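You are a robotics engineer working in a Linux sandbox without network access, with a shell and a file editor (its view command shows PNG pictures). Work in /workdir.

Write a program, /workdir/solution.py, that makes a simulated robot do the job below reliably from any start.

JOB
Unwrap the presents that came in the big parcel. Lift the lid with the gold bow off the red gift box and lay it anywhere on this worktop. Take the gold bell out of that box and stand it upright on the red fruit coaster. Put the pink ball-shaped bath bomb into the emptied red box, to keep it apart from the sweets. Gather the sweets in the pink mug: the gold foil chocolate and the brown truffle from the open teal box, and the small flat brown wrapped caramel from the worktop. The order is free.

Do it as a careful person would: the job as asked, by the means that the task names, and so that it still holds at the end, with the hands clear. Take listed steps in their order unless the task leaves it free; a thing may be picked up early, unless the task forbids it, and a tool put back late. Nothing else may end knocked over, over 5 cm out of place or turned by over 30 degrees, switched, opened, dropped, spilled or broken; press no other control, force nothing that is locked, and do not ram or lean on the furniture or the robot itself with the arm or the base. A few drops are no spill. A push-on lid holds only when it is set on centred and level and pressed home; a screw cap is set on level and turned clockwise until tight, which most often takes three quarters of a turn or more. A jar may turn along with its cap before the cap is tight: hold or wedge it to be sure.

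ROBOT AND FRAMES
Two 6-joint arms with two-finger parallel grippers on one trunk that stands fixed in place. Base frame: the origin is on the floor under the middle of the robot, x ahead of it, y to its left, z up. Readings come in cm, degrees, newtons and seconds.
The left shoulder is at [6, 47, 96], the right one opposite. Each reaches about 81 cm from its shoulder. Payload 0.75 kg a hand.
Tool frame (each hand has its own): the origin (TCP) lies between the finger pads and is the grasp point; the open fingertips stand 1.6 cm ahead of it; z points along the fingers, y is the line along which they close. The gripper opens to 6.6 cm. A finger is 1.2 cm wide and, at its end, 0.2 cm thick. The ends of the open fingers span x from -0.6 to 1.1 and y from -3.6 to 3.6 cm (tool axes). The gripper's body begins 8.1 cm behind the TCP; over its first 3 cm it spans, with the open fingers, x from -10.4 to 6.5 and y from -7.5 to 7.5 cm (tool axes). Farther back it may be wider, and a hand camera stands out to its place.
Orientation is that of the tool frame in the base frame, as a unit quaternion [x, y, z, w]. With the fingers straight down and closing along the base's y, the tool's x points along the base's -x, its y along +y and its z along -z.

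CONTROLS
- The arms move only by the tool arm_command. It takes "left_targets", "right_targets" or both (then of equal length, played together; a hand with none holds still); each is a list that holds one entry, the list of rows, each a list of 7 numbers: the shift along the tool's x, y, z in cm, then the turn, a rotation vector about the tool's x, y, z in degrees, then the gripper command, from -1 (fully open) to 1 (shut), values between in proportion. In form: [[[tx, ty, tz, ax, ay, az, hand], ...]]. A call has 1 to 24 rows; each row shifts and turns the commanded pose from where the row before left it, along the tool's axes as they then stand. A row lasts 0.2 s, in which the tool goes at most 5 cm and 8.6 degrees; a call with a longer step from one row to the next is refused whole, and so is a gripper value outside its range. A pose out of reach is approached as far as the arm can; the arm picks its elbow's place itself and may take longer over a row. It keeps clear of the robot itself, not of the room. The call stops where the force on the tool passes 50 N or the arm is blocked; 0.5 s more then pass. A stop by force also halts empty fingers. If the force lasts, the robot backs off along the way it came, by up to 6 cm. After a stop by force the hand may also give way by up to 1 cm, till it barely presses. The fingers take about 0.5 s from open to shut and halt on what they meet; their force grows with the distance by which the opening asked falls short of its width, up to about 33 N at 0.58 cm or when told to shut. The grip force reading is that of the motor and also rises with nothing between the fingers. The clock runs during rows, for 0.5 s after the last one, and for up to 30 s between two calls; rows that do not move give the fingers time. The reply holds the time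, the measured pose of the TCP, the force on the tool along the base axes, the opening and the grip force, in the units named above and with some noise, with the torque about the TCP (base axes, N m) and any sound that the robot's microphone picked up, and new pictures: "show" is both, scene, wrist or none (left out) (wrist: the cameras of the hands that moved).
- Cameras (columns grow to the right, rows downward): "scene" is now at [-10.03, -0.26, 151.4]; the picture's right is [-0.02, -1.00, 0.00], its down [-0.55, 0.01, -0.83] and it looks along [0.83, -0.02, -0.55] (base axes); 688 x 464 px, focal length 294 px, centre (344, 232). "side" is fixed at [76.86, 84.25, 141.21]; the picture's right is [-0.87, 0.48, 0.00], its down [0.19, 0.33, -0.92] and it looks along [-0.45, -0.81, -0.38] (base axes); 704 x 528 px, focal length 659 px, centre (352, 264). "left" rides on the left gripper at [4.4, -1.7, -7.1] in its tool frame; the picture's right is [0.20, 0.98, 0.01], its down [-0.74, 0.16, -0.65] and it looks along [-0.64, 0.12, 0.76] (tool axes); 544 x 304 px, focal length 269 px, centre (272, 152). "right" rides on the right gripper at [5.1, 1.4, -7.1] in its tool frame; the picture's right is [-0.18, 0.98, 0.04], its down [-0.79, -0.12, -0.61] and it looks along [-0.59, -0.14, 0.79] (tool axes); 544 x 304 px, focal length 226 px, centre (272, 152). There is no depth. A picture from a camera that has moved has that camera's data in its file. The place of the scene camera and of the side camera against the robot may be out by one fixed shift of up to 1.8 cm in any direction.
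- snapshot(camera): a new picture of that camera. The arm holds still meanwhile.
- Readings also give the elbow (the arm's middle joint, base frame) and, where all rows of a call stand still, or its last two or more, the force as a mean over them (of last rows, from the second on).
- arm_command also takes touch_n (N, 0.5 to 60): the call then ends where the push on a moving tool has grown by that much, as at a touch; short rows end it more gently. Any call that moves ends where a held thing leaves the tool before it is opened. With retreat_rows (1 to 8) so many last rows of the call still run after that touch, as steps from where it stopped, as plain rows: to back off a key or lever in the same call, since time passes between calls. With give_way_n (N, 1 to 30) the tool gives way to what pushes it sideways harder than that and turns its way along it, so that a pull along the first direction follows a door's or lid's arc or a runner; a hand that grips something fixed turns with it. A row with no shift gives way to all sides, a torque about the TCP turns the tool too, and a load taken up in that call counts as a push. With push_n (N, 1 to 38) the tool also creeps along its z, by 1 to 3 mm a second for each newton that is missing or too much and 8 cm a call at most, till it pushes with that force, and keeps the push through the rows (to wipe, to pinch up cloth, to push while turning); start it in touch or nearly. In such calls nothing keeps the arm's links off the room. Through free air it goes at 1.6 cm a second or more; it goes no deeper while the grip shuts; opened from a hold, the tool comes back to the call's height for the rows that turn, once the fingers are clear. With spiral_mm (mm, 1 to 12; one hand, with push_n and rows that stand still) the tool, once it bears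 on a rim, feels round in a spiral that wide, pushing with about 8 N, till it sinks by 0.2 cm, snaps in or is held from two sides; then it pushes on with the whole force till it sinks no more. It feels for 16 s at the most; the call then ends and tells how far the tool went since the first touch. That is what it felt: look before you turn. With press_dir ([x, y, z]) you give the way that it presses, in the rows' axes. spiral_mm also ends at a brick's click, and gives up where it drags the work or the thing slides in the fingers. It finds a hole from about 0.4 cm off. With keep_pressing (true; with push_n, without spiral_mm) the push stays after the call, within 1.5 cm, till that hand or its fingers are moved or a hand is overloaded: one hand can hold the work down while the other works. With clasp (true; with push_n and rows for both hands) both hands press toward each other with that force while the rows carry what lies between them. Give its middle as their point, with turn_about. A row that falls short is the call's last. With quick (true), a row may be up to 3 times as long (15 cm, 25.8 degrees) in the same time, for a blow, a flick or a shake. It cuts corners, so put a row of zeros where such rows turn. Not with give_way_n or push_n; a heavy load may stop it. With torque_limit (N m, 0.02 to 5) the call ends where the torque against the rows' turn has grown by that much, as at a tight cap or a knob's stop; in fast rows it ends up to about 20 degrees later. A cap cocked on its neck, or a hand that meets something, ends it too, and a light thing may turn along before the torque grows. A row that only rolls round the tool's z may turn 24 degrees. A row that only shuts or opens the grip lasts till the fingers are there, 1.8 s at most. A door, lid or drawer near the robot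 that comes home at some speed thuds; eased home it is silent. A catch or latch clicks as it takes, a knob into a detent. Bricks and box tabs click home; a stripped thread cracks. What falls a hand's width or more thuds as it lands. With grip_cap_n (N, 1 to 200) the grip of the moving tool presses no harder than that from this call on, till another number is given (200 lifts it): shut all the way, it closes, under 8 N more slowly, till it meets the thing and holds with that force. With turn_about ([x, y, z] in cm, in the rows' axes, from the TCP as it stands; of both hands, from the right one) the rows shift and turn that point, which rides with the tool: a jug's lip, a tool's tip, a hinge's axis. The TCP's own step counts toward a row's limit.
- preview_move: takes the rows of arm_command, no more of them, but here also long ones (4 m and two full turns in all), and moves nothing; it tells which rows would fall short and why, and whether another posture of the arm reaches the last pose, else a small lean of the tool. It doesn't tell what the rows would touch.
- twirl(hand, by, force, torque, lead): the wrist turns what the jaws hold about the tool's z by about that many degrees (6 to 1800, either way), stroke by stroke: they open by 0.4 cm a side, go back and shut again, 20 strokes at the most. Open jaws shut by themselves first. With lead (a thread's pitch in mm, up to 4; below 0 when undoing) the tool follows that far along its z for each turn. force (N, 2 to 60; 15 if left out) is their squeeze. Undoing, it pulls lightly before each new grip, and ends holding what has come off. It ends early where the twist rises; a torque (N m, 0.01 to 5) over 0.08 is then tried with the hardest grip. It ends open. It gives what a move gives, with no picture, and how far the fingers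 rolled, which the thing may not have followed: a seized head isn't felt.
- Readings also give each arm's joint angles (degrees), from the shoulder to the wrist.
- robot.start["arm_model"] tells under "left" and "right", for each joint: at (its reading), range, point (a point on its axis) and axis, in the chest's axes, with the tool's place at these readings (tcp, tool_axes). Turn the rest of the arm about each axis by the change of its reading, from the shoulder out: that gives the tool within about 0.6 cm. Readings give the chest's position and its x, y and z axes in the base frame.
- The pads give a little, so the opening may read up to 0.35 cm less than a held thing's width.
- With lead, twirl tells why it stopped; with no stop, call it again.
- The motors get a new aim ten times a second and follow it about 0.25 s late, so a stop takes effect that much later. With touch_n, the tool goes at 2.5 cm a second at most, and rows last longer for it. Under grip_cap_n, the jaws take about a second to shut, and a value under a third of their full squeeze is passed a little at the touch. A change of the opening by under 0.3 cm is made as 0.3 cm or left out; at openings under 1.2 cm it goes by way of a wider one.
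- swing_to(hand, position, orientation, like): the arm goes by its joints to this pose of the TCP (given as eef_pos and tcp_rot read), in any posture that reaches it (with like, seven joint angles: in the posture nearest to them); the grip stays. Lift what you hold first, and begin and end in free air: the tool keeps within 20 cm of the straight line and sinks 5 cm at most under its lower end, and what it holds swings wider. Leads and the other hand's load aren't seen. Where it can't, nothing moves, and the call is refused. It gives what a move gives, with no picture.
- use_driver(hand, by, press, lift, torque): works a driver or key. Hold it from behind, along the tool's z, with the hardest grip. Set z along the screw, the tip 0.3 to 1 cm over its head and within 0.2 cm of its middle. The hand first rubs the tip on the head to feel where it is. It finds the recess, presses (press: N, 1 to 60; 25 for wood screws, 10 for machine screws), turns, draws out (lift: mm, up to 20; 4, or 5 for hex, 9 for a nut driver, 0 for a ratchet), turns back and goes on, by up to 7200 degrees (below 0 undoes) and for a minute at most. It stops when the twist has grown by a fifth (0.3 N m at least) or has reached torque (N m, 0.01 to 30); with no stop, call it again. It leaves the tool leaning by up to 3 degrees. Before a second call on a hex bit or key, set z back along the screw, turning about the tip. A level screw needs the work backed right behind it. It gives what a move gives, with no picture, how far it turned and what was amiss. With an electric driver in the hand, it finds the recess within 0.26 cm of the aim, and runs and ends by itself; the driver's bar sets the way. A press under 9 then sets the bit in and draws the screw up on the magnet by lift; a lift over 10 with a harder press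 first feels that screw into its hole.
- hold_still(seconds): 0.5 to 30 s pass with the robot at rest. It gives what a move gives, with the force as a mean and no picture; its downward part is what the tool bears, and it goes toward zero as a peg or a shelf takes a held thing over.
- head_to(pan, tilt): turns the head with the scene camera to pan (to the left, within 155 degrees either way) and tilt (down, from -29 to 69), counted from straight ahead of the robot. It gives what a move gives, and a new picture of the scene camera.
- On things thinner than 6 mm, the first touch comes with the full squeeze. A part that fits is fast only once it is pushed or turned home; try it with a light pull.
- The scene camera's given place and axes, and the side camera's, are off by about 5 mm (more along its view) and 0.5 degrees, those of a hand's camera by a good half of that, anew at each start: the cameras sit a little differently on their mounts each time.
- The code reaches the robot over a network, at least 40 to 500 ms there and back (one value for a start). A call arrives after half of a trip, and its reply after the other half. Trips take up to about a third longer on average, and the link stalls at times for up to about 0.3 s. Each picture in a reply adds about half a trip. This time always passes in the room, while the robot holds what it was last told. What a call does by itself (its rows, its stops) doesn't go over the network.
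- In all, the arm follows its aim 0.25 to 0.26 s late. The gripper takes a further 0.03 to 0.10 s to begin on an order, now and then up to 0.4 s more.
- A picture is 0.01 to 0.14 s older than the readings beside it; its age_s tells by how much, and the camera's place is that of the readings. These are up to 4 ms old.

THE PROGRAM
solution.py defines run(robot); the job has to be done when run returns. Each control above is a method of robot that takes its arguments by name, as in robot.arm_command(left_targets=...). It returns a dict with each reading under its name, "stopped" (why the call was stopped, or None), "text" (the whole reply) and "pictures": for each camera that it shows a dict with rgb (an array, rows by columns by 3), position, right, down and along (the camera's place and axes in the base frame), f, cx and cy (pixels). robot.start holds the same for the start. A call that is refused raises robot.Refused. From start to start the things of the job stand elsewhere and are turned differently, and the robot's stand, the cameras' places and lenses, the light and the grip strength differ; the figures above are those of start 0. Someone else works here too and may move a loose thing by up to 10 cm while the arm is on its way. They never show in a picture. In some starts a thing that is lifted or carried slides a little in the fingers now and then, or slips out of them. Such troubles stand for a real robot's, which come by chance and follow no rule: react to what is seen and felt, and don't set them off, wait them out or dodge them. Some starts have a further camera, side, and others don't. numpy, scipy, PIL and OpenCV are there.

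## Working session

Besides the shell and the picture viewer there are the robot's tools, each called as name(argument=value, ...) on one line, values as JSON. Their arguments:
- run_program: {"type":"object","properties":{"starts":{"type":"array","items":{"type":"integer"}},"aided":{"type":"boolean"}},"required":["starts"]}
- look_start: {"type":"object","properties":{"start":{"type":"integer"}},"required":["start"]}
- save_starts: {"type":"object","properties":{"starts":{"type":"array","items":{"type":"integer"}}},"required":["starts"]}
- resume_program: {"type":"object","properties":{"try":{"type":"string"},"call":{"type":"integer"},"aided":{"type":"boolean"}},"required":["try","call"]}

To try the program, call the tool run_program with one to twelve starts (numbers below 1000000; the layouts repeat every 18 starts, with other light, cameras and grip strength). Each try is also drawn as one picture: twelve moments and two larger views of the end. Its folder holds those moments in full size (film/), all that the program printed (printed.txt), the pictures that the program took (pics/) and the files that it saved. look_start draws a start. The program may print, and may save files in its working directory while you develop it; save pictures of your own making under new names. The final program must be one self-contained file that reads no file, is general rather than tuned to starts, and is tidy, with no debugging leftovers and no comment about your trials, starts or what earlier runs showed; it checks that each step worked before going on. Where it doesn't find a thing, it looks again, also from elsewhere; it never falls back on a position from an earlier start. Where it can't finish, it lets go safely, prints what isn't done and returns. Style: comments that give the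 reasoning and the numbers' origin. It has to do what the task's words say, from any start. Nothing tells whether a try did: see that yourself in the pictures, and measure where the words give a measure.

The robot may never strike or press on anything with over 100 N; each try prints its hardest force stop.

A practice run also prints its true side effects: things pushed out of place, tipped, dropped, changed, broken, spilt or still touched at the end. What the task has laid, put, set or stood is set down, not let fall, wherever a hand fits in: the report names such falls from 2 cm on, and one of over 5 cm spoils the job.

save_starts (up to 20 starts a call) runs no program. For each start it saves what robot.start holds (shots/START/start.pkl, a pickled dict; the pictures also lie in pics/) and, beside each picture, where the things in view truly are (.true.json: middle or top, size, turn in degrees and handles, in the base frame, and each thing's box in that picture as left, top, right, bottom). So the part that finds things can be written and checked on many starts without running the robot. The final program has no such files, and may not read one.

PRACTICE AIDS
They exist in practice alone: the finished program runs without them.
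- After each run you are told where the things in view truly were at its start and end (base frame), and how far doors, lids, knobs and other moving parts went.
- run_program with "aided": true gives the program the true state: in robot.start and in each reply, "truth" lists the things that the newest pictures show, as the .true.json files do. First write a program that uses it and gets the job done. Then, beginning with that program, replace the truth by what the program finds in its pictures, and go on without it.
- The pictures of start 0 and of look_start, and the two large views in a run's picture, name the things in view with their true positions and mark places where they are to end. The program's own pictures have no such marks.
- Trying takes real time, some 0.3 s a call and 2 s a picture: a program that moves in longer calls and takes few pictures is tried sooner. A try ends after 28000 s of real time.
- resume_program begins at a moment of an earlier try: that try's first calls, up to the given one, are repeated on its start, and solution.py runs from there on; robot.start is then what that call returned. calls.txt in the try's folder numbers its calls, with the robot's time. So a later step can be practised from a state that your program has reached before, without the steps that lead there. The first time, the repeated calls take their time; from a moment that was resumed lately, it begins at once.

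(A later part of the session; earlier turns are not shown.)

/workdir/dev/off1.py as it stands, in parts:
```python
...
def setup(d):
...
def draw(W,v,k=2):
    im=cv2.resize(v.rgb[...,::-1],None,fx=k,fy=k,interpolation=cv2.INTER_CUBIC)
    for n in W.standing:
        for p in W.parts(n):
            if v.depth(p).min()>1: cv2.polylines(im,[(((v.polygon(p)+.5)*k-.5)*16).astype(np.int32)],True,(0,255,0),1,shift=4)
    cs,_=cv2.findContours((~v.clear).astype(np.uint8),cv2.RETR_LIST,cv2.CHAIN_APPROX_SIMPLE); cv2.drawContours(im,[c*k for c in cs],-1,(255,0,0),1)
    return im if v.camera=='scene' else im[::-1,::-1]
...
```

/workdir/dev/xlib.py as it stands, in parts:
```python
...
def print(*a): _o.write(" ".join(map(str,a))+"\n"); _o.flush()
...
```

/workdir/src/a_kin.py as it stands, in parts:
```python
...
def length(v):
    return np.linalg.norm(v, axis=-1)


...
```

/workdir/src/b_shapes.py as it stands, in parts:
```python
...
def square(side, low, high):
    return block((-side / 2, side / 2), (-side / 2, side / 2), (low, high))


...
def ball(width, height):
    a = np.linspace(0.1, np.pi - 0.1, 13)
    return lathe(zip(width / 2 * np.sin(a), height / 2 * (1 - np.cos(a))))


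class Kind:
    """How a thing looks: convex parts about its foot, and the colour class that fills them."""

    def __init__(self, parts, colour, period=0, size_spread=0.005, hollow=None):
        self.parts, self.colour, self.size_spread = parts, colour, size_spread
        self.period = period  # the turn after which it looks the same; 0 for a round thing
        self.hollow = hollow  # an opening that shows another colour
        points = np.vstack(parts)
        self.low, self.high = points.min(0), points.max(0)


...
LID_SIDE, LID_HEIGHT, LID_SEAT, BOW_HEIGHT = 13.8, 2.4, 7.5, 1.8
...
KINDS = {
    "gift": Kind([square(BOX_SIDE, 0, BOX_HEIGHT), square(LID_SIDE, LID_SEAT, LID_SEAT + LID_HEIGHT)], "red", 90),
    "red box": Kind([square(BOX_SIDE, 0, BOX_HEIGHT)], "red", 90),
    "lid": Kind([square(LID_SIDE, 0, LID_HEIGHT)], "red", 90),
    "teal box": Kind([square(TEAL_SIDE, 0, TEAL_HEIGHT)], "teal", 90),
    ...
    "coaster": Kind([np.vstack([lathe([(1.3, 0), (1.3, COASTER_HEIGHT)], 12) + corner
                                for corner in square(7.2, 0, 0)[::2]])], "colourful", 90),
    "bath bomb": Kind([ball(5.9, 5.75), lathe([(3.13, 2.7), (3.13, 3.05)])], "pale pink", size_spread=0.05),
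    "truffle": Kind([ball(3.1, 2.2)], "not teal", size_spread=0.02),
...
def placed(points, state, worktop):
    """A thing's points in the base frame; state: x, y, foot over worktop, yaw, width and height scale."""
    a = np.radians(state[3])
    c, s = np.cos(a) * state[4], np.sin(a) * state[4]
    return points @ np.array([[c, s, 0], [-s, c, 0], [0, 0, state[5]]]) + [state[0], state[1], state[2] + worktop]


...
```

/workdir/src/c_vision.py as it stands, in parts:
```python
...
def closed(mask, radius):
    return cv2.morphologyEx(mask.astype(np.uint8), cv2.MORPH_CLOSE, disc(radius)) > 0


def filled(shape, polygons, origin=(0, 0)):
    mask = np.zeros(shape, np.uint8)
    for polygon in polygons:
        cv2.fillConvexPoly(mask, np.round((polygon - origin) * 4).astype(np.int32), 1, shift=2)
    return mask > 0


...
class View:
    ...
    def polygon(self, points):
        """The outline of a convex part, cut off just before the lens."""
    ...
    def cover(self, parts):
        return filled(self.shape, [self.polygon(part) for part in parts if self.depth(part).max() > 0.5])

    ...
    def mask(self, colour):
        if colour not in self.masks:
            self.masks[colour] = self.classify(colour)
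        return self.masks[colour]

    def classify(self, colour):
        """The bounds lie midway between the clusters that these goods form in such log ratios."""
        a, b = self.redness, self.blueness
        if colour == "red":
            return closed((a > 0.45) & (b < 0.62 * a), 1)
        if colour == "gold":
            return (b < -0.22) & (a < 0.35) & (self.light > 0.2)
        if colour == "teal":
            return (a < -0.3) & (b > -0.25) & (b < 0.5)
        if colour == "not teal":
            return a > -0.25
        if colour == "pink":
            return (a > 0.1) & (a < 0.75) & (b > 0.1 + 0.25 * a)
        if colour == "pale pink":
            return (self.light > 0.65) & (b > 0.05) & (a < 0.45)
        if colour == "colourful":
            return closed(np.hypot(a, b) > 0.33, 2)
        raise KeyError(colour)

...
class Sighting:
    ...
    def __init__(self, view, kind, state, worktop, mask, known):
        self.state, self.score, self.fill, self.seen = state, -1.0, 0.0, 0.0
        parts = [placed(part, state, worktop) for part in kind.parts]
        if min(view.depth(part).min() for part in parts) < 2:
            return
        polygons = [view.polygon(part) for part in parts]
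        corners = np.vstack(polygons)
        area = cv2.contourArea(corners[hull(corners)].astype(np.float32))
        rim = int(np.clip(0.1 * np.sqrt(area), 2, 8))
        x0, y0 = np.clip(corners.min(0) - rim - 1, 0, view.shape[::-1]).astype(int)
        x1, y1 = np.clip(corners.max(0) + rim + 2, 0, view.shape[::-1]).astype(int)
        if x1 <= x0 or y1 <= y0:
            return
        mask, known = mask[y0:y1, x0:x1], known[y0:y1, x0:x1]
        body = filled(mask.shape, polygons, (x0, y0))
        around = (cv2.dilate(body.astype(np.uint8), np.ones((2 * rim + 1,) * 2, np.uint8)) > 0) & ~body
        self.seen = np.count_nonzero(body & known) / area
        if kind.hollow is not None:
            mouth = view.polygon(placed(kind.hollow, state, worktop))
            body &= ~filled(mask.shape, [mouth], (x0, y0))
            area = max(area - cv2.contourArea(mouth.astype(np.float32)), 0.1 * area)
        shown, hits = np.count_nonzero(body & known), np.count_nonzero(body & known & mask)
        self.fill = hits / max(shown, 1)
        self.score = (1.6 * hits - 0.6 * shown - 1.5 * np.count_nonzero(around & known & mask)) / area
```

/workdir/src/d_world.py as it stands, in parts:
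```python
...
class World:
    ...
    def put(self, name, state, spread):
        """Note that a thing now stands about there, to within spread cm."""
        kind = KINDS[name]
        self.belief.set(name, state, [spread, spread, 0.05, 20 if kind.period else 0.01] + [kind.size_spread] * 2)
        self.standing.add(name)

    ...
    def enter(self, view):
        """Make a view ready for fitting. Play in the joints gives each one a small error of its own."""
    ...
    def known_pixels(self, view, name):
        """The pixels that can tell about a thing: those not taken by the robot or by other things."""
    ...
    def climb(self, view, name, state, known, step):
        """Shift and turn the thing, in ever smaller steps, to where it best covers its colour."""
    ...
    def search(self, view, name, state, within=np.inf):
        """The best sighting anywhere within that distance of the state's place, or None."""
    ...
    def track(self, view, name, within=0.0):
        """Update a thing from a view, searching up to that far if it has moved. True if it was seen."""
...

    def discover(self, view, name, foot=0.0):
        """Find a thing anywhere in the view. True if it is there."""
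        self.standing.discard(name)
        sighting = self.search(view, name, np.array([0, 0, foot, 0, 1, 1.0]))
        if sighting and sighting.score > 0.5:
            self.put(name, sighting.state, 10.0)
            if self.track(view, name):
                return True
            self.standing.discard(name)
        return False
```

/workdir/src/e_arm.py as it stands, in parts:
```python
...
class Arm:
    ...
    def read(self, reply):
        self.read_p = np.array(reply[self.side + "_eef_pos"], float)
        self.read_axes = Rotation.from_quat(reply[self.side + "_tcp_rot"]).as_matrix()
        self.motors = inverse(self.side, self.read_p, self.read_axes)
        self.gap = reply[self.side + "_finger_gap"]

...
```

```bash
cd /workdir && cat src/e_arm.py dev/rec.py dev/e5.py dev/load.py dev/off1.py dev/mont.py
```

```text
# ------------------------------------------------------------------------------------------ arms

class Failed(Exception):
    """A step did not work; the text says why."""


class Arm:
    """One arm, moved in true joint angles, that is, readings corrected by the calibration."""

    # Friction holds each joint this far behind its command (a little under the measured half band).
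    FRICTION = np.array([0.12, 0.8, 0.4, 0.12, 0.15, 0.12])

    def __init__(self, robot, side, belief):
        self.robot, self.side, self.belief = robot, side, belief
        self.read(robot.start)
        self.adopt_reading()
        self.opening = FULL_GAP

    def read(self, reply):
        self.read_p = np.array(reply[self.side + "_eef_pos"], float)
        self.read_axes = Rotation.from_quat(reply[self.side + "_tcp_rot"]).as_matrix()
        self.motors = inverse(self.side, self.read_p, self.read_axes)
        self.gap = reply[self.side + "_finger_gap"]

    def adopt_reading(self):
        """Rows are relative to the robot's last command, so that command is tracked here."""
        self.aim = self.read_p, self.read_axes
        self.wanted = self.motors.copy()
        self.trim, self.way = np.zeros(6), np.zeros(6)

    def error(self, q):
        return joint_error(self.side, q, self.belief[self.side])

    @property
    def joints(self):
        return self.motors + self.error(self.motors)

    @property
    def pose(self):
        return forward(self.side, self.joints)[:2]

    def slack(self, q):
        """Degrees left to the nearest joint bound; below 0 the posture is out of reach."""
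        motors = q - self.belief[self.side][:6]
        return np.minimum(motors - JOINT_LOW, JOINT_HIGH - motors).min(-1)

    def send(self, rows, **options):
        grip = float(np.clip(1 - 2 * self.opening / FULL_GAP, -1, 1))
        rows = [[*map(float, row), grip] for row in rows]
        for first in range(0, len(rows), 24):
            reply = self.robot.arm_command(**{self.side + "_targets": [rows[first:first + 24]]}, **options)
            self.read(reply)
            if reply["stopped"]:
                self.adopt_reading()
                raise Failed(reply["stopped"])

    def follow(self, path, pace=3.5, rest=1):
        """Go through the postures of path, at most pace cm a row, easing in and out."""
        path = np.atleast_2d(path)
        path = np.vstack([self.motors, path - self.error(path - self.error(path))])
        path = np.clip(path, JOINT_LOW - 2.5, JOINT_HIGH + 2.5)
        # Rows needed for each leg; a degree at the three big joints moves the tool up to 1.2 cm.
        steps = np.diff(path, axis=0)
        p = forward(self.side, path)[0]
        need = np.max([length(np.diff(p, axis=0)) / pace, length(steps[:, :3]) / (2.2 * pace),
                       np.abs(steps[:, 3:]).max(1) / min(6.0, 3 * pace)], axis=0)
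        marks = np.r_[0, np.cumsum(need + 1e-6)]
        count = int(np.ceil(marks[-1])) + (2 if marks[-1] > 1 else 0)
        speeds = np.minimum(1, np.minimum(np.arange(count) + 1, count - np.arange(count)) / 3)
        rows, before = [], self.motors
        for t in np.cumsum(speeds) / speeds.sum() * marks[-1]:
            q = np.array([np.interp(t, marks, column) for column in path.T])
            moved = np.abs(q - before) > 0.08
            self.way = np.where(moved, np.sign(q - before), self.way)
            before = np.where(moved, q, before)
            rows += self.rows_to(*forward(self.side, q + self.trim + self.way * self.FRICTION)[:2])
        self.wanted = path[-1]
        self.send(rows + [np.zeros(6)] * rest)

    def rows_to(self, p, axes):
        """Rows from the last command to this pose, within the 5 cm and 8.6 degrees of a row."""
        start, frame = self.aim
        spin = rotation_vector(frame.T @ axes)
        count = int(max(length(p - start) / 4.8, length(spin) / 8.3)) + 1
        self.aim = p, axes
        return [np.r_[(frame @ rotation(spin * i / count)).T @ (p - start), spin] / count for i in range(count)]

    def miss(self):
        """From where the tool is to where it was sent."""
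        return forward(self.side, self.wanted)[0] - self.read_p

    def learn(self):
        """In free air, what a joint falls short by is sag, to be added to later commands."""
        self.trim = np.clip(self.trim + 0.8 * np.clip(self.wanted - self.motors, -1.5, 1.5), -3, 3)

    def settle(self, within=0.15):
        goal = self.wanted + self.error(self.wanted)
        for _ in range(5):
            if length(self.miss()) < within:
                return
            self.learn()
            self.follow(goal)

    def line(self, p, axes=None, pace=1.5, rest=1):
        """Move the tool along a straight line."""
        start, frame = self.pose
        spin = np.zeros(3) if axes is None else rotation_vector(frame.T @ axes)
        shares = np.linspace(0, 1, int(length(p - start)) + 2)[1:]
        self.follow([inverse(self.side, start + t * (p - start), frame @ rotation(t * spin)) for t in shares],
                    pace, rest)

    def open_to(self, gap):
        self.opening = min(gap, FULL_GAP)
        for _ in range(3):
            self.send([np.zeros(6)] * 2)
            if abs(self.gap - self.opening) < 0.35:
                return

    def shut(self, force):
        """Close with that force until the fingers have come to rest."""
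        self.opening = 0.0
        for _ in range(6):
            before = self.gap
            self.send([np.zeros(6)] * 2, grip_cap_n=force)
            if abs(self.gap - before) < 0.05:
                return


# ---- development only: recorder
import pickle as _pk, builtins as _bi
np.set_printoptions(precision=2,suppress=True,linewidth=220)
_out=open('out.txt','w'); _vf=open('views.pkl','wb')
def dbg(*a): _out.write(' '.join(f'{x:.2f}' if isinstance(x,float) else str(x) for x in a)+'\n'); _out.flush()
def rec(tag,cam,r,arm=None):
    _pk.dump(dict(tag=tag,cam=cam,pic=r['pictures'][cam],truth=r.get('truth'),read=None if arm is None else (arm.read_p,arm.read_axes,arm.gap)),_vf); _vf.flush()
def run(robot):
    S=robot.start; B={'left':np.zeros(16),'right':np.zeros(16)}
    A={s:Arm(robot,s,B) for s in B}; L,R=A['left'],A['right']; T={}
    def tr(r):
        for t in r['truth']:
            if 'size' in t: T[t['name']+('2' if t['size'][0] in(10.1,12.1,10.8) else '')]=t
    def snap(a,tag):
        r=robot.snapshot(camera=a.side); tr(r); rec(tag,a.side,r,a)
    def go(a,q,tag,st=False):
        a.follow(q,rest=2); m=a.miss(); d=a.wanted-a.motors; o=[]
        for i in range(4 if st else 0):
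            if length(a.miss())<.15: break
            a.learn(); a.follow(np.atleast_2d(q)[-1]); o.append(length(a.miss()))
        dbg(a.side,tag,m,d,np.array(o),a.trim)
    def ring(a,az,r,z,yaw,pitch):
        return inverse(a.side,SHOULDER[a.side]*[1,1,0]+turn(UP,az)@[r,0,z],turn(UP,az)@attitude(0,pitch)@turn(UP,-yaw))
    tr(S)
    for a in A.values(): go(a,ring(a,0,24,120,0,0),'home')
    r=robot.head_to(pan=2,tilt=42); tr(r); rec('scene','scene',r)
    for a,vs in ((L,((15,32,-25,-8),(-10,36,10,-3),(-28,30,35,-8),(-45,36,0,0),(-60,34,30,0))),(R,((0,30,-15,-8),(25,33,20,-8),(55,36,-20,0)))):
        for az,r,yaw,pitch in vs: go(a,ring(a,az,r,119,yaw,pitch),'survey'); snap(a,'survey')
        for n,d in ((('wrapped caramel',24),('mug',26),('gift box2',22),('fruit coaster',27),('box lid',24)) if a is L else (('bath bomb',22),)):
            if n not in T: dbg('no truth',n); continue
            c=np.array(T[n]['centre']); az=bearing(c-SHOULDER[a.side])
            for pitch in range(-10,70,5):
                Rm=attitude(az,pitch); p=c-Rm@(np.array([5,0,-7])+d*np.array([-.42,0,.9])); q=inverse(a.side,p,Rm)
                if a.slack(q)>0: break
            else: continue
            if a is R: Rm=attitude(az,5); p=c-Rm@(np.array([5,0,-7])+d*np.array([-.42,0,.9])); q=inverse(a.side,p,Rm)
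            up=np.array([0,-14,0,0,0,0]); q0=a.joints
            try: go(a,[q+up,q],n,True); snap(a,n); go(a,q+up,'up')
            except Failed as e: dbg(e)
        go(a,ring(a,0,24,120,0,0),'home')
    _pk.dump(T,open('T.pkl','wb'))
    robot.head_to(pan=150,tilt=0)
import pickle,glob,sys
def views(d):
    f=open(d+'/views.pkl','rb'); o=[]
    while True:
        try: o.append(pickle.load(f))
        except Exception: return o
def src(g,upto='z'):
    for f in sorted(glob.glob('/workdir/src/*.py')):
        if f.split('/')[-1][0]<=upto: exec(compile(open(f).read(),f,'exec'),g)
import sys; sys.path.insert(0,'dev'); import load; load.src(globals(),'e')
import glob,pickle,time
np.set_printoptions(precision=2,suppress=True,linewidth=200)
def truths(T):
    o={}
    for n,k in (('gift','gift box'),('teal box','gift box2'),('mug','mug'),('coaster','fruit coaster'),('bath bomb','bath bomb'),('truffle','chocolate truffle'),('foil chocolate','foil chocolate'),('caramel','wrapped caramel')):
        if k in T:
            t=T[k]; c=np.array(t['centre'])
            if n=='mug': c=c-turn(UP,t['yaw'])@[1.9,0,0]
            o[n]=np.r_[c[:2],t['foot_top_z'][0],t['yaw']]
    return o
def setup(d):
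    class R: start=pickle.load(open('shots/0/start.pkl','rb'))
    W=World(R); V=[]
    for v in load.views(d):
        for s,a in W.arms.items(): a.motors=inverse(s,SHOULDER[s]+[24,0,24],attitude(0))
        if v['read']:
            a=W.arms[v['cam']]; a.read_p,a.read_axes,a.gap=v['read']; a.motors=inverse(a.side,a.read_p,a.read_axes)
        V.append(View(v['cam'],v['pic'],W.belief,W.arms)); V[-1].tag=v['tag']
    for c in('scene','left','right'):
        vs=[v for v in V if v.camera==c and v.tag in('scene','survey')]; W.learn_cast(vs)
        if c!='scene': W.learn_mount(vs)
    return W,V,truths(pickle.load(open(d+'/T.pkl','rb')))
def draw(W,v,k=2):
    im=cv2.resize(v.rgb[...,::-1],None,fx=k,fy=k,interpolation=cv2.INTER_CUBIC)
    for n in W.standing:
        for p in W.parts(n):
            if v.depth(p).min()>1: cv2.polylines(im,[(((v.polygon(p)+.5)*k-.5)*16).astype(np.int32)],True,(0,255,0),1,shift=4)
    cs,_=cv2.findContours((~v.clear).astype(np.uint8),cv2.RETR_LIST,cv2.CHAIN_APPROX_SIMPLE); cv2.drawContours(im,[c*k for c in cs],-1,(255,0,0),1)
    return im if v.camera=='scene' else im[::-1,::-1]
def process(W,V,ims=None):
    log=''
    m0=W.measure
    def m(*a):
        r=m0(*a); m.last=r; return r
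    W.measure=m
    for v in V:
        W.enter(v); log+=' |'+v.camera[0]
        for n in('gift','teal box','mug','bath bomb','coaster'):
            m.last=None
            if n=='coaster' and v.camera!='left' and n not in W.standing: continue
            ok=W.track(v,n) if n in W.standing else W.discover(v,n)
            if m.last: log+=' '+(n[0].upper() if ok else n[0])+str(int(m.last[0]))
        if ims is not None: ims.append(draw(W,v))
    return log
if __name__=='__main__':
  for d in sorted(glob.glob('runs/007_*')):
    t0=time.time(); W,V,T=setup(d); ims=[]; log=process(W,V,ims)
    print(d[-7:],round(time.time()-t0,1),log)
    print('    ',' '.join(f'{n[:4]}{W.at(n)-T[n][:3]}' for n in sorted(W.standing) if n in T),W.belief['bath bomb'][4:]*[6.26,5.75] if 'bath bomb' in W.standing else '')
    for i,im in enumerate(ims): cv2.imwrite(f'tmp/o_{d.split("start")[1]}_{i:02}.png',im)
import sys,cv2,numpy as np,glob
# usage: mont.py out cols scale files...   (hand pictures are shown turned by 180 degrees)
out,cols,sc=sys.argv[1],int(sys.argv[2]),float(sys.argv[3]); ims=[]
for f in sys.argv[4:]:
    im=cv2.imread(f)
    if im.shape[:2]==(304,544): im=im[::-1,::-1]
    im=(255*(im/255.)**.8).astype(np.uint8)
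    k=min(544*sc/im.shape[1],304*sc/im.shape[0]); im=cv2.resize(im,None,fx=k,fy=k,interpolation=cv2.INTER_AREA if k<1 else cv2.INTER_CUBIC)
    o=np.zeros((int(304*sc)+2,int(544*sc)+2,3),np.uint8); o[:im.shape[0],:im.shape[1]]=im
    p=f.split('/'); cv2.putText(o,(p[1].split('start')[-1]+' ' if len(p)>2 else '')+p[-1][:-4],(3,14),0,.45,(0,255,0),1); ims.append(o)
while len(ims)%cols: ims.append(ims[0]*0)
cv2.imwrite(out,np.vstack([np.hstack(ims[i:i+cols]) for i in range(0,len(ims),cols)]))
```

```bash
cd /workdir && python dev/off1.py 2>&1 | tail -30; python dev/mont.py tmp/m.png 3 1.1 tmp/o_0_0[0-9].png tmp/o_0_1[0-4].png
```

```text
_start0 1.7  |s G0 T0 M1 B2 |l |l |l |l G0 T6 M0 C2 |l G13 T14 M1 C4 |l M2 |l G0 M3 |l T3 M0 C2 |l C3 |l C0 |r B0 |r B1 C0 |r G0 T1 M1 B3 C2 |r B0
     bath[ 0.18 -0.3   0.77] coas[0.66 0.13 0.73] gift[43.67 18.91  0.75] mug[-0.19  0.31  0.8 ] teal[0.06 0.35 0.76] [6.91 6.12]
_start1 1.4  |s G0 T1 M2 B0 |l C0 |l C0 |l T1 M1 C29 |l T5 M0 |l G0 T1 M3 |l T1 M1 |l G4 T3 M10 C2 |l T0 |l G5 |l |r B0 |r B1 |r B2 |r B0
     bath[-0.82  0.58  0.81] coas[-24.57  33.59   0.81] gift[41.16 23.81  0.8 ] mug[0.24 0.37 0.86] teal[0.22 0.6  0.79] [6.53 5.98]
start10 1.1  |s G0 T0 M0 B0 |l M1 C0 |l T4 M11 C23 |l T0 M0 |l G2 T0 M0 |l G0 T0 |r B1 |r G0 B0 |r G0 B0 |r B0
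     bath[ 0.71  0.28 -0.46] coas[-20.24  82.41  -0.46] gift[ 0.39  0.29 -0.46] mug[-0.06  0.34 -0.43] teal[ 0.28  0.18 -0.48] [6.01 5.81]
start11 1.5  |s G0 T0 M0 B2 |l T0 |l G2 T0 M1 C0 |l G0 T0 M1 |l G0 T0 M0 |l G0 T0 M0 |l |l T0 M0 |l T2 |l |l G0 T0 |r |r B0 |r G1 B0 |r B0
     bath[-0.38  0.18  0.24] coas[31.97 26.23  0.23] gift[-0.52  0.25  0.25] mug[-0.71  0.2   0.26] teal[-0.6   0.27  0.19] [6.81 6.06]
start12 1.3  |s G0 T0 M0 B0 |l M2 C0 |l G0 T7 M5 C3 |l T1 M1 C0 |l T1 M0 |l T0 M0 |l M1 |l G0 M2 |l T0 M0 |l G0 M0 |l M0 |r |r B1 |r B7 |r B1
     bath[ 0.55 -0.01  0.23] coas[-18.28  44.07   0.25] gift[46.38 19.14  0.23] mug[-0.37  1.13  0.25] teal[-0.27  1.04  0.2 ] [6.14 5.8 ]
start14 1.3  |s G0 T1 B1 |l T1 C0 |l M0 |l G13 T20 M4 |l T1 M0 |l G15 T13 |l T0 |l G2 M14 |l T0 |l G0 |l M0 |r |r |r |r
     bath[17.23 60.92  0.22] coas[19.13 37.14  0.23] gift[47.56 17.8   0.21] mug[0.94 0.37 0.26] teal[1.05 0.26 0.19] [6.57 5.48]
_start3 1.2  |s G0 T1 M2 B1 |l C0 |l T3 M3 |l T0 M1 |l T0 M0 B0 |l |l M0 |l G1 |l T0 |l G1 |l T0 |r |r B0 |r B2 |r B2
     bath[-0.73 -0.8   0.5 ] coas[-32.03  45.73   0.51] gift[44.91 20.51  0.51] mug[-0.97 -0.37  0.54] teal[-0.82 -0.28  0.5 ] [6.71 5.87]
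_start5 1.5  |s G0 T0 M1 B2 |l |l M0 |l |l T1 M2 C0 |l T0 M0 C0 |l M0 |l G3 T0 M1 |l T1 M0 C0 |l G0 |l C6 |r B0 |r T2 M0 C5 |r G0 T6 M1 |r B1
     bath[-0.97 -0.11  0.58] coas[  1.88 -37.44   0.58] gift[47.25 13.03  0.57] mug[-0.94 -0.63  0.63] teal[-0.74 -0.56  0.55] [6.74 5.61]
_start7 1.5  |s G0 T0 M2 B0 |l M0 C0 |l T2 M2 C2 |l T1 M6 |l G3 T8 M1 |l G3 T3 M1 |l T0 M1 |l T0 C1 |l T1 M1 |l G3 |l T0 B6 |r |r B1 |r G4 |r B0
     bath[ 0.3  -2.2   0.27] coas[-25.82  53.33   0.31] gift[47.41 13.03  0.3 ] mug[0.13 0.91 0.27] teal[0.59 0.91 0.26] [6.58 5.72]
_start8 1.6  |s G0 T0 M1 B0 |l T0 M0 C4 |l T1 M1 C10 |l G1 T0 M1 C9 |l G1 T1 C3 |l G1 T0 M1 |l T0 M1 C4 |l T0 M0 |l T1 M1 C2 |l C2 |l G1 C4 |r |r B1 |r G5 B0 |r B1
     bath[ 0.36 -0.19  0.47] coas[0.63 0.19 0.44] gift[0.27 0.13 0.48] mug[0.01 0.26 0.47] teal[0.12 0.16 0.46] [6.54 6.14]
```

View /workdir/tmp/m.png

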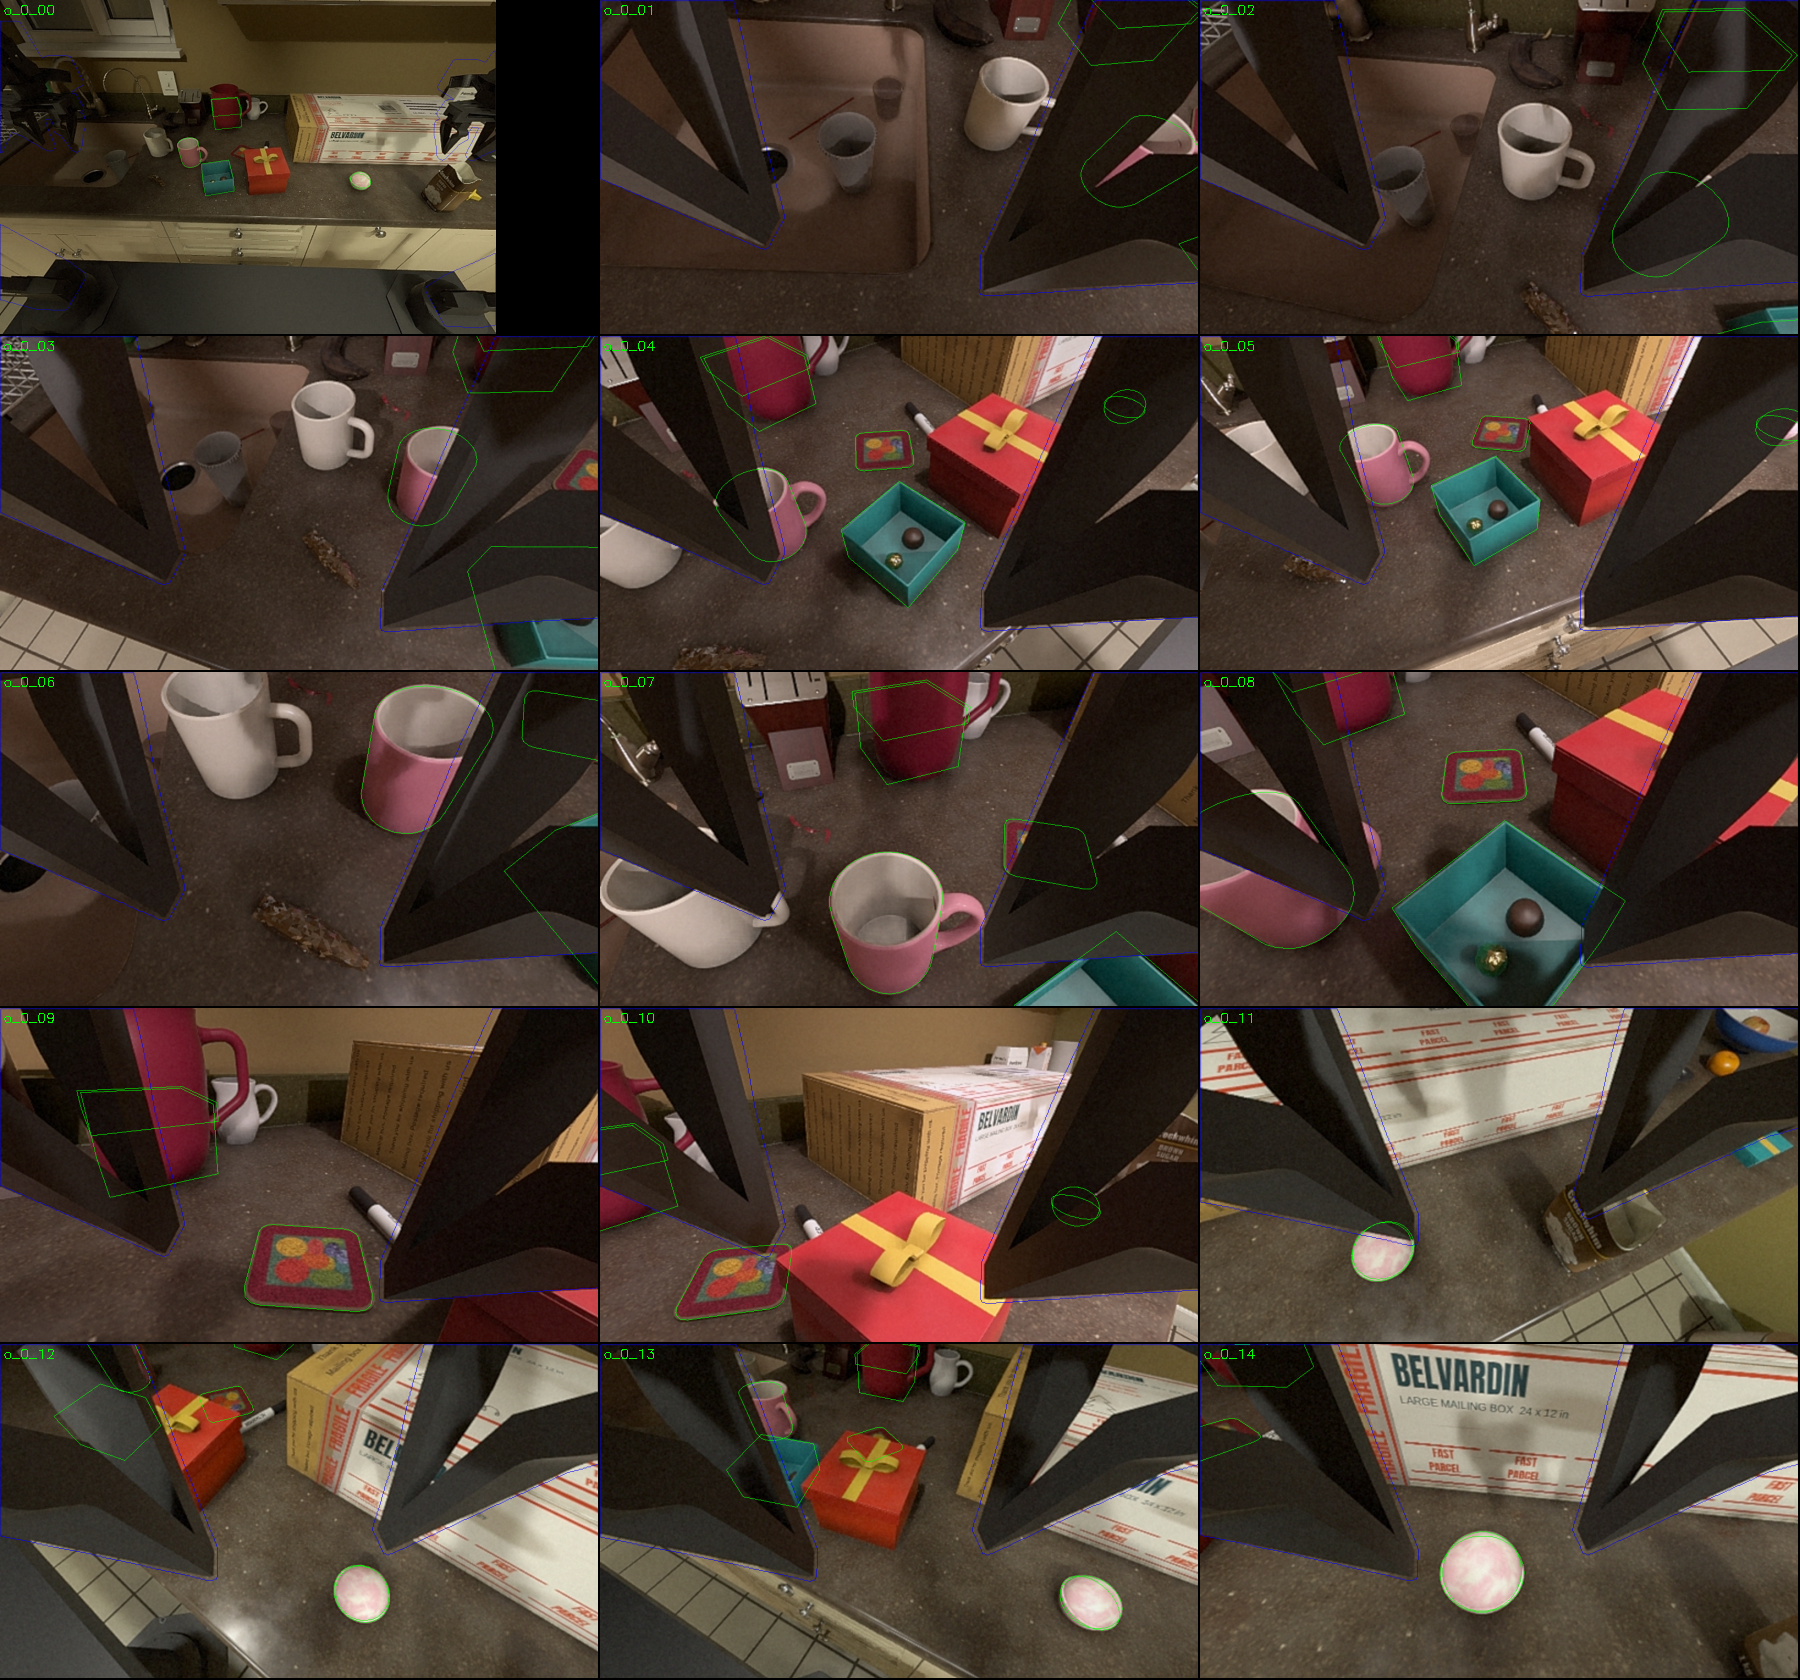

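View /workdir/start0/pics/000_scene.png

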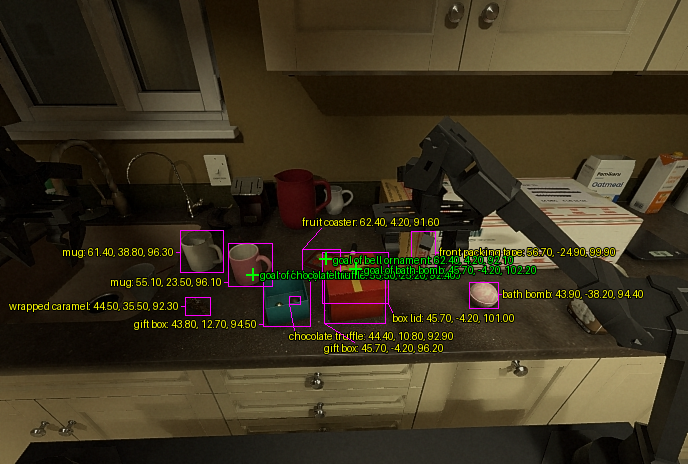

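```bash
cd /workdir && cat > dev/off2.py <<'E'
exec(open('dev/off1.py').read().split("if __name__")[0])
for d in sorted(glob.glob('runs/007_*')):
    W,V,T=setup(d); s=''
    for v in V:
        W.enter(v)
        if v.camera=='scene' or v.tag=='bath bomb':
            W.put('bath bomb',np.r_[T['bath bomb'][:2],0,0,1,1],1); W.belief.mean[W.belief.slots['worktop']]=T['bath bomb'][2]
            k=np.ones(v.shape,bool); S=W.climb(v,'bath bomb',W.belief['bath bomb'],k,1)
            m=v.cover([placed(ball(4.5,5),S.state,W.worktop)])
            s+=f' | {v.camera[0]} {S.score:.2f} a{np.percentile(v.redness[m],[10,50,90])} b{np.percentile(v.blueness[m],[10,50,90])} l{np.median(v.light[m]):.2f} rgb{np.median(v.rgb[m],0).astype(int)}'
            w=(v.light>.9)&~m&v.clear; s+=f' white a{np.percentile(v.redness[w],[25,50])} b{np.median(v.blueness[w]):.2f}'
    print(d[-2:],s)
E
python dev/off2.py; python dev/mont.py tmp/m.png 2 1.6 tmp/o_14_00.png tmp/o_7_00.png tmp/o_1_00.png tmp/o_5_00.png
```

```text
t0  | s 0.63 a[-0.09 -0.02  0.04] b[0.26 0.28 0.31] l1.70 rgb[187 153 128] white a[-0.13 -0.11] b0.10 | r 0.68 a[-0.14 -0.04  0.04] b[0.23 0.26 0.29] l1.41 rgb[232 202 193] white a[-0.14 -0.13] b0.17
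t1  | s 0.97 a[-0.02  0.04  0.11] b[0.26 0.28 0.31] l1.35 rgb[202 166 177] white a[-0.1  -0.04] b-0.04 | r 0.81 a[-0.07  0.02  0.08] b[0.18 0.24 0.27] l1.40 rgb[209 169 169] white a[-0.11 -0.1 ] b0.11
10  | s 0.99 a[-0.06 -0.01  0.05] b[0.26 0.28 0.31] l1.42 rgb[242 192 171] white a[-0.12 -0.09] b0.05 | r 0.78 a[-0.09  0.02  0.12] b[0.24 0.29 0.35] l1.10 rgb[163 130 121] white a[-0.15 -0.15] b0.19
11  | s 0.75 a[-0.13 -0.08 -0.02] b[0.22 0.24 0.27] l1.47 rgb[218 212 208] white a[-0.12 -0.1 ] b0.14 | r 0.79 a[-0.13 -0.06  0.02] b[0.25 0.28 0.32] l1.38 rgb[229 192 194] white a[-0.12 -0.11] b0.18
12  | s 1.00 a[-0.07 -0.02  0.05] b[0.19 0.22 0.24] l1.41 rgb[233 198 188] white a[-0.1  -0.07] b0.03 | r 0.96 a[-0.09 -0.02  0.07] b[0.17 0.21 0.25] l1.48 rgb[235 192 190] white a[-0.11 -0.08] b0.10
14  | s 0.90 a[-0.26 -0.17 -0.02] b[0.24 0.26 0.28] l1.55 rgb[214 191 197] white a[-0.14 -0.08] b0.11 | r 0.76 a[-0.14  0.    0.09] b[0.19 0.22 0.25] l1.47 rgb[231 187 182] white a[-0.12 -0.12] b0.14
t3  | s 0.86 a[-0.05  0.    0.07] b[0.17 0.2  0.24] l1.45 rgb[228 179 176] white a[-0.1  -0.05] b0.05 | r 0.83 a[-0.07  0.02  0.1 ] b[0.14 0.18 0.26] l1.21 rgb[192 178 174] white a[-0.11 -0.11] b0.10
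t5  | s 0.74 a[-0.12 -0.04  0.1 ] b[0.22 0.27 0.3 ] l1.93 rgb[228 202 173] white a[-0.12 -0.09] b0.03 | r 0.80 a[-0.13 -0.05  0.04] b[0.18 0.24 0.28] l1.57 rgb[194 165 169] white a[-0.17 -0.16] b0.15
t7  | s 0.85 a[-0.11 -0.06  0.04] b[0.21 0.25 0.28] l1.68 rgb[240 210 216] white a[-0.14 -0.1 ] b0.13 | r 0.96 a[-0.07 -0.    0.09] b[0.21 0.25 0.27] l1.48 rgb[226 196 182] white a[-0.13 -0.12] b0.17
t8  | s 0.95 a[-0.09  0.01  0.1 ] b[0.2  0.22 0.26] l1.48 rgb[223 188 164] white a[-0.11 -0.09] b-0.00 | r 0.92 a[-0.08  0.02  0.13] b[0.16 0.21 0.26] l1.28 rgb[173 144 132] white a[-0.13 -0.12] b0.14
```

View /workdir/tmp/m.png

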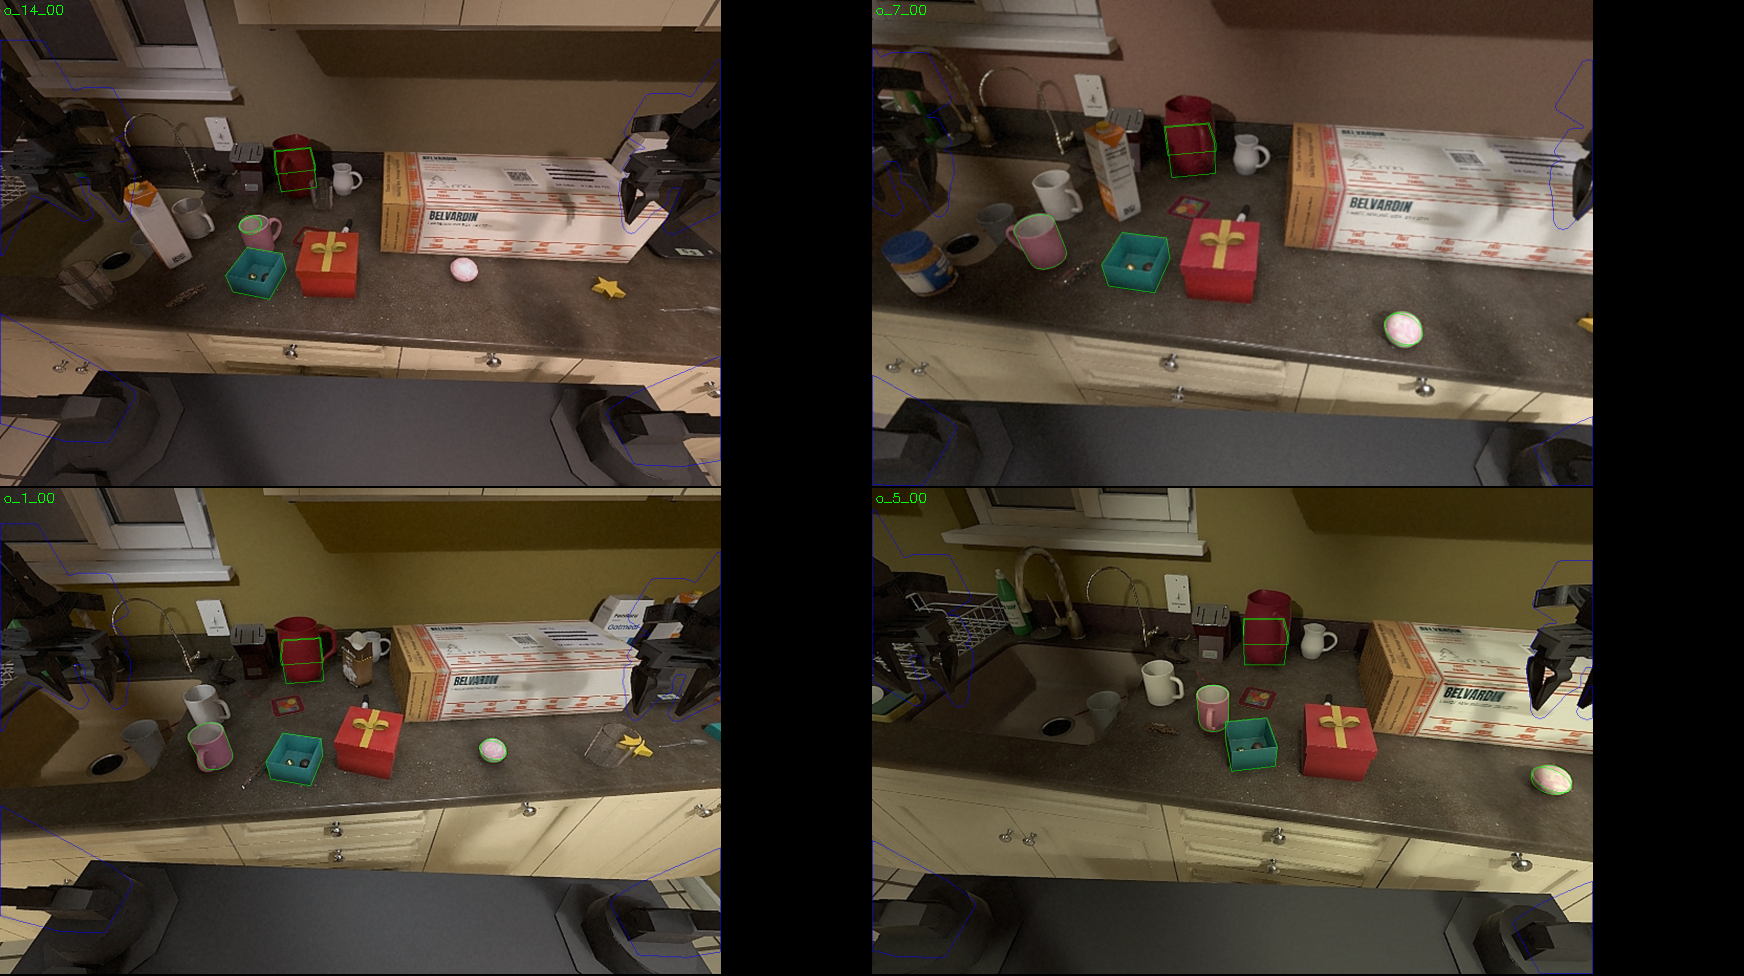

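```bash
cd /workdir && python - <<'E'
import re
p='src/b_shapes.py'; s=open(p).read()
s=s.replace('''size_spread=0.005, hollow=None):''','''size_spread=0.005, hollow=None, marks=()):''')
s=s.replace('''        points = np.vstack(parts)
''','''        self.marks = marks  # (part, colour, least share): what tells it from things of like colour
        points = np.vstack(parts)
''')
s=s.replace('''square(LID_SIDE, LID_SEAT, LID_SEAT + LID_HEIGHT)], "red", 90),''','''square(LID_SIDE, LID_SEAT, LID_SEAT + LID_HEIGHT)],
                 "red with gold", 90, marks=[(square(5, LID_SEAT + 2.4, LID_SEAT + 3), "gold", 0.25)]),''')
s=s.replace('''Kind([square(LID_SIDE, 0, LID_HEIGHT)], "red", 90),''','''Kind([square(LID_SIDE, 0, LID_HEIGHT)], "red with gold", 90, marks=[(square(5, 2.4, 3), "gold", 0.25)]),''')
s=s.replace('''"colourful", 90),''','''"colourful", 90,
                    marks=[(square(9.4, 0, 0.4), "red", 0.3), (square(6, 0, 0.4), "green or blue", 0.08)]),''')
s=s.replace('''"pale pink", size_spread=0.05),''','''"pale", size_spread=0.05,
                      marks=[(ball(5, 5.5), "rosy", 0.3)]),''')
open(p,'w').write(s)
p='src/c_vision.py'; s=open(p).read()
s=s.replace('''        if colour == "teal":''','''        if colour == "red with gold":
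            return closed(self.mask("red") | self.mask("gold") & closed(self.mask("red"), 14), 2)
        if colour == "green or blue":
            return (a < -0.05) & (np.hypot(a, b) > 0.2)
        if colour == "teal":''')
s=s.replace('''        if colour == "pale pink":
''','''        if colour == "rosy":
            return a + b > 0.1
        if colour == "pale":
''')
s=s.rstrip()+'''
        for part, colour, least in kind.marks:
            spot = filled(mask.shape, [view.polygon(placed(part, state, worktop))], (x0, y0)) & known
            share = np.count_nonzero(spot & view.mask(colour)[y0:y1, x0:x1]) / max(spot.sum(), 1)
            self.score -= 0.8 * max(1 - share / least, 0) * self.seen * spot.any()
'''
s=s.replace("self.seen = np.count_nonzero(body & known) / area","self.seen = min(np.count_nonzero(body & known) / area, 1)")
open(p,'w').write(s)
p='src/d_world.py'; s=open(p).read()
s=s[:s.index('    def discover')]+'''    def discover(self, views, name, near=(0, 0), within=np.inf):
        """Find a thing at the place on which most views agree. True if there is one."""
        self.standing.discard(name)
        found = [self.search(view, name, np.r_[near[:2], 0, 0, 1, 1.0], within) for view in views]
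        found = sorted((s for s in found if s and s.score > 0.35), key=lambda s: -s.score)
        places = [s for i, s in enumerate(found) if all(length(s.state[:2] - t.state[:2]) > 3 for t in found[:i])]
        votes = np.zeros(len(places))
        for view in views:
            known = self.known_pixels(view, name)
            for i, place in enumerate(places):
                s = self.climb(view, name, place.state, known, 1.0)
                votes[i] += (max(s.score, 0) if length(s.state[:2] - place.state[:2]) < 5 else 0) - 0.3 * s.seen
        if places and votes.max() > 0.3:
            self.put(name, places[votes.argmax()].state, 10.0)
        return name in self.standing
'''
open(p,'w').write(s)
p='dev/off1.py'; s=open(p).read()
a=s.index("    for v in V:\n        W.enter(v); log"); b=s.index("    return log")
s=s[:a]+'''    S=[W.enter(v) for v in V if v.tag in('scene','survey')]
    for n in('gift','teal box','mug','bath bomb','coaster'):
        if not W.discover(S,n): log+=' NO '+n
    for v in V:
        W.enter(v); log+=' |'+v.camera[0]
        for n in('gift','teal box','mug','bath bomb','coaster'):
            m.last=None
            if n not in W.standing: continue
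            ok=W.track(v,n,4)
            if m.last: log+=' '+(n[0].upper() if ok else n[0])+str(int(m.last[0]))
        if ims is not None: ims.append(draw(W,v))
'''+s[b:]
open(p,'w').write(s)
E
python dev/off1.py
```

```text
_start0 4.5  |s G0 T0 M1 B2 |l |l |l |l G1 T1 M0 C5 |l G0 T0 M1 C4 |l M1 |l M0 |l G0 T1 M0 C3 |l C1 |l G0 C1 |r B0 |r G5 B1 |r G11 T3 M4 B12 |r B0
     bath[-0.62  0.24  1.21] coas[-0.02 -0.22  1.15] gift[-0.36 -0.12  1.19] mug[-0.63 -0.    1.23] teal[-0.46  0.16  1.18] [6.78 6.3 ]
_start1 4.4  |s G0 T0 M0 B0 C5 |l |l |l T0 M1 |l G0 T3 M0 |l G0 T0 M1 C5 |l T0 M0 C8 |l T0 M0 C9 |l G0 T0 |l C6 |l G2 |r B0 |r G0 B1 C2 |r G0 B1 C7 |r B0
     bath[-0.38 -0.44  0.27] coas[ 0.68 -0.27  0.25] gift[ 0.13 -0.23  0.28] mug[ 0.16 -0.09  0.29] teal[0.23 0.03 0.24] [6.55 6.02]
start10 4.1  |s G0 T0 M0 B0 |l M1 |l T4 M8 |l T0 M1 |l G0 T0 M0 |l G0 T0 C0 |r B1 |r G0 B0 |r G0 B0 |r B0
     bath[ 0.69  0.   -0.02] coas[ 0.76 -4.76 -0.02] gift[ 0.61 -0.04 -0.02] mug[ 0.29 -0.05  0.01] teal[ 0.51 -0.11 -0.05] [5.99 5.8 ]
start11 4.7  |s G0 T0 M0 B2 C1 |l T0 |l G3 T0 M2 |l T1 M1 |l G0 T0 M0 C9 |l G0 T0 M0 C3 |l |l T0 M0 C4 |l T2 C3 |l C0 |l G0 T0 C1 |r |r B0 C2 |r G0 B1 C1 |r B0
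     bath[-0.09  0.08  0.32] coas[-0.11  0.42  0.28] gift[-0.2   0.27  0.34] mug[-0.44  0.39  0.35] teal[-0.36  0.37  0.28] [6.83 6.08]
start12 4.6  |s G0 T0 M0 B0 |l M1 |l G1 T4 M2 C0 |l G0 T0 M0 C0 |l G0 T0 M0 C0 |l G0 T0 M0 |l M0 |l M1 C14 |l T0 M1 C8 |l M1 C4 |l G0 M0 C2 |r |r B1 |r G0 B11 |r B2
     bath[-0.28  0.37  0.43] coas[-0.25  0.25  0.36] gift[-0.27  0.33  0.45] mug[-0.35  0.25  0.49] teal[-0.38  0.36  0.41] [6.07 5.83]
start14 4.4  |s G0 T0 M0 B1 |l T1 |l M1 C1 |l T2 M0 |l G0 T0 M0 C6 |l G0 T0 C7 |l T0 |l M0 C2 |l T0 C3 |l C2 |l G1 M0 C1 |r B0 |r B2 C1 |r G2 B25 |r B0
     bath[ 0.21 -0.55  0.29] coas[ 0.87 -0.6   0.24] gift[ 0.7  -0.52  0.31] mug[ 0.76 -0.64  0.35] teal[ 0.68 -0.42  0.28] [6.83 5.67]
_start3 4.5  |s G0 T0 M1 B1 C5 |l |l T2 M3 C4 |l T0 M3 C5 |l G0 T0 M0 B0 |l G0 C8 |l M0 |l |l T1 C3 |l C0 |l G0 T0 C0 |r |r B0 |r G1 B2 |r B3
     bath[-0.84 -0.58  0.57] coas[-0.3  -0.22  0.54] gift[-0.71 -0.24  0.57] mug[-0.74 -0.17  0.59] teal[-0.68 -0.17  0.54] [6.74 5.96]
_start5 4.2  |s G0 T0 M0 B1 C7 |l |l M0 |l |l G0 T1 M2 C3 |l T0 M0 C2 |l T0 M0 |l T0 M0 C0 |l G0 T0 M0 C1 |l |l G0 |r B0 |r G2 T0 M0 C13 |r G0 T0 M2 C11 |r B0
     bath[-0.98 -0.22  0.46] coas[ 0.   -0.49  0.46] gift[-0.46 -0.57  0.46] mug[-0.35 -0.46  0.5 ] teal[-0.26 -0.42  0.43] [6.78 5.68]
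_start7 4.8  |s G0 T0 M1 B1 C8 |l T0 M0 |l T0 M1 |l T1 M1 |l G0 T0 M1 C3 |l G0 T0 M0 C5 |l T0 M0 C3 |l T0 |l T0 M0 C3 |l C1 |l G0 T0 C1 |r B4 |r B1 C9 |r G1 |r
     bath[ 21.51 -19.68   0.68] coas[ 0.82 -0.88  0.67] gift[ 0.1  -0.71  0.71] mug[ 0.23 -0.28  0.7 ] teal[ 0.16 -0.41  0.69] [6.02 5.46]
_start8 4.8  |s G0 T0 M1 B0 C8 |l T0 M1 C5 |l T1 M0 C10 |l G0 T0 M1 C9 |l G0 T0 C5 |l G0 T0 M1 |l T0 M1 C4 |l T0 |l T1 M1 C2 |l C1 |l G0 C4 |r |r B1 |r G6 B0 |r B0
     bath[ 0.46 -0.19  0.43] coas[0.64 0.41 0.4 ] gift[0.4  0.24 0.43] mug[0.02 0.38 0.43] teal[0.2  0.28 0.41] [6.55 6.16]
```

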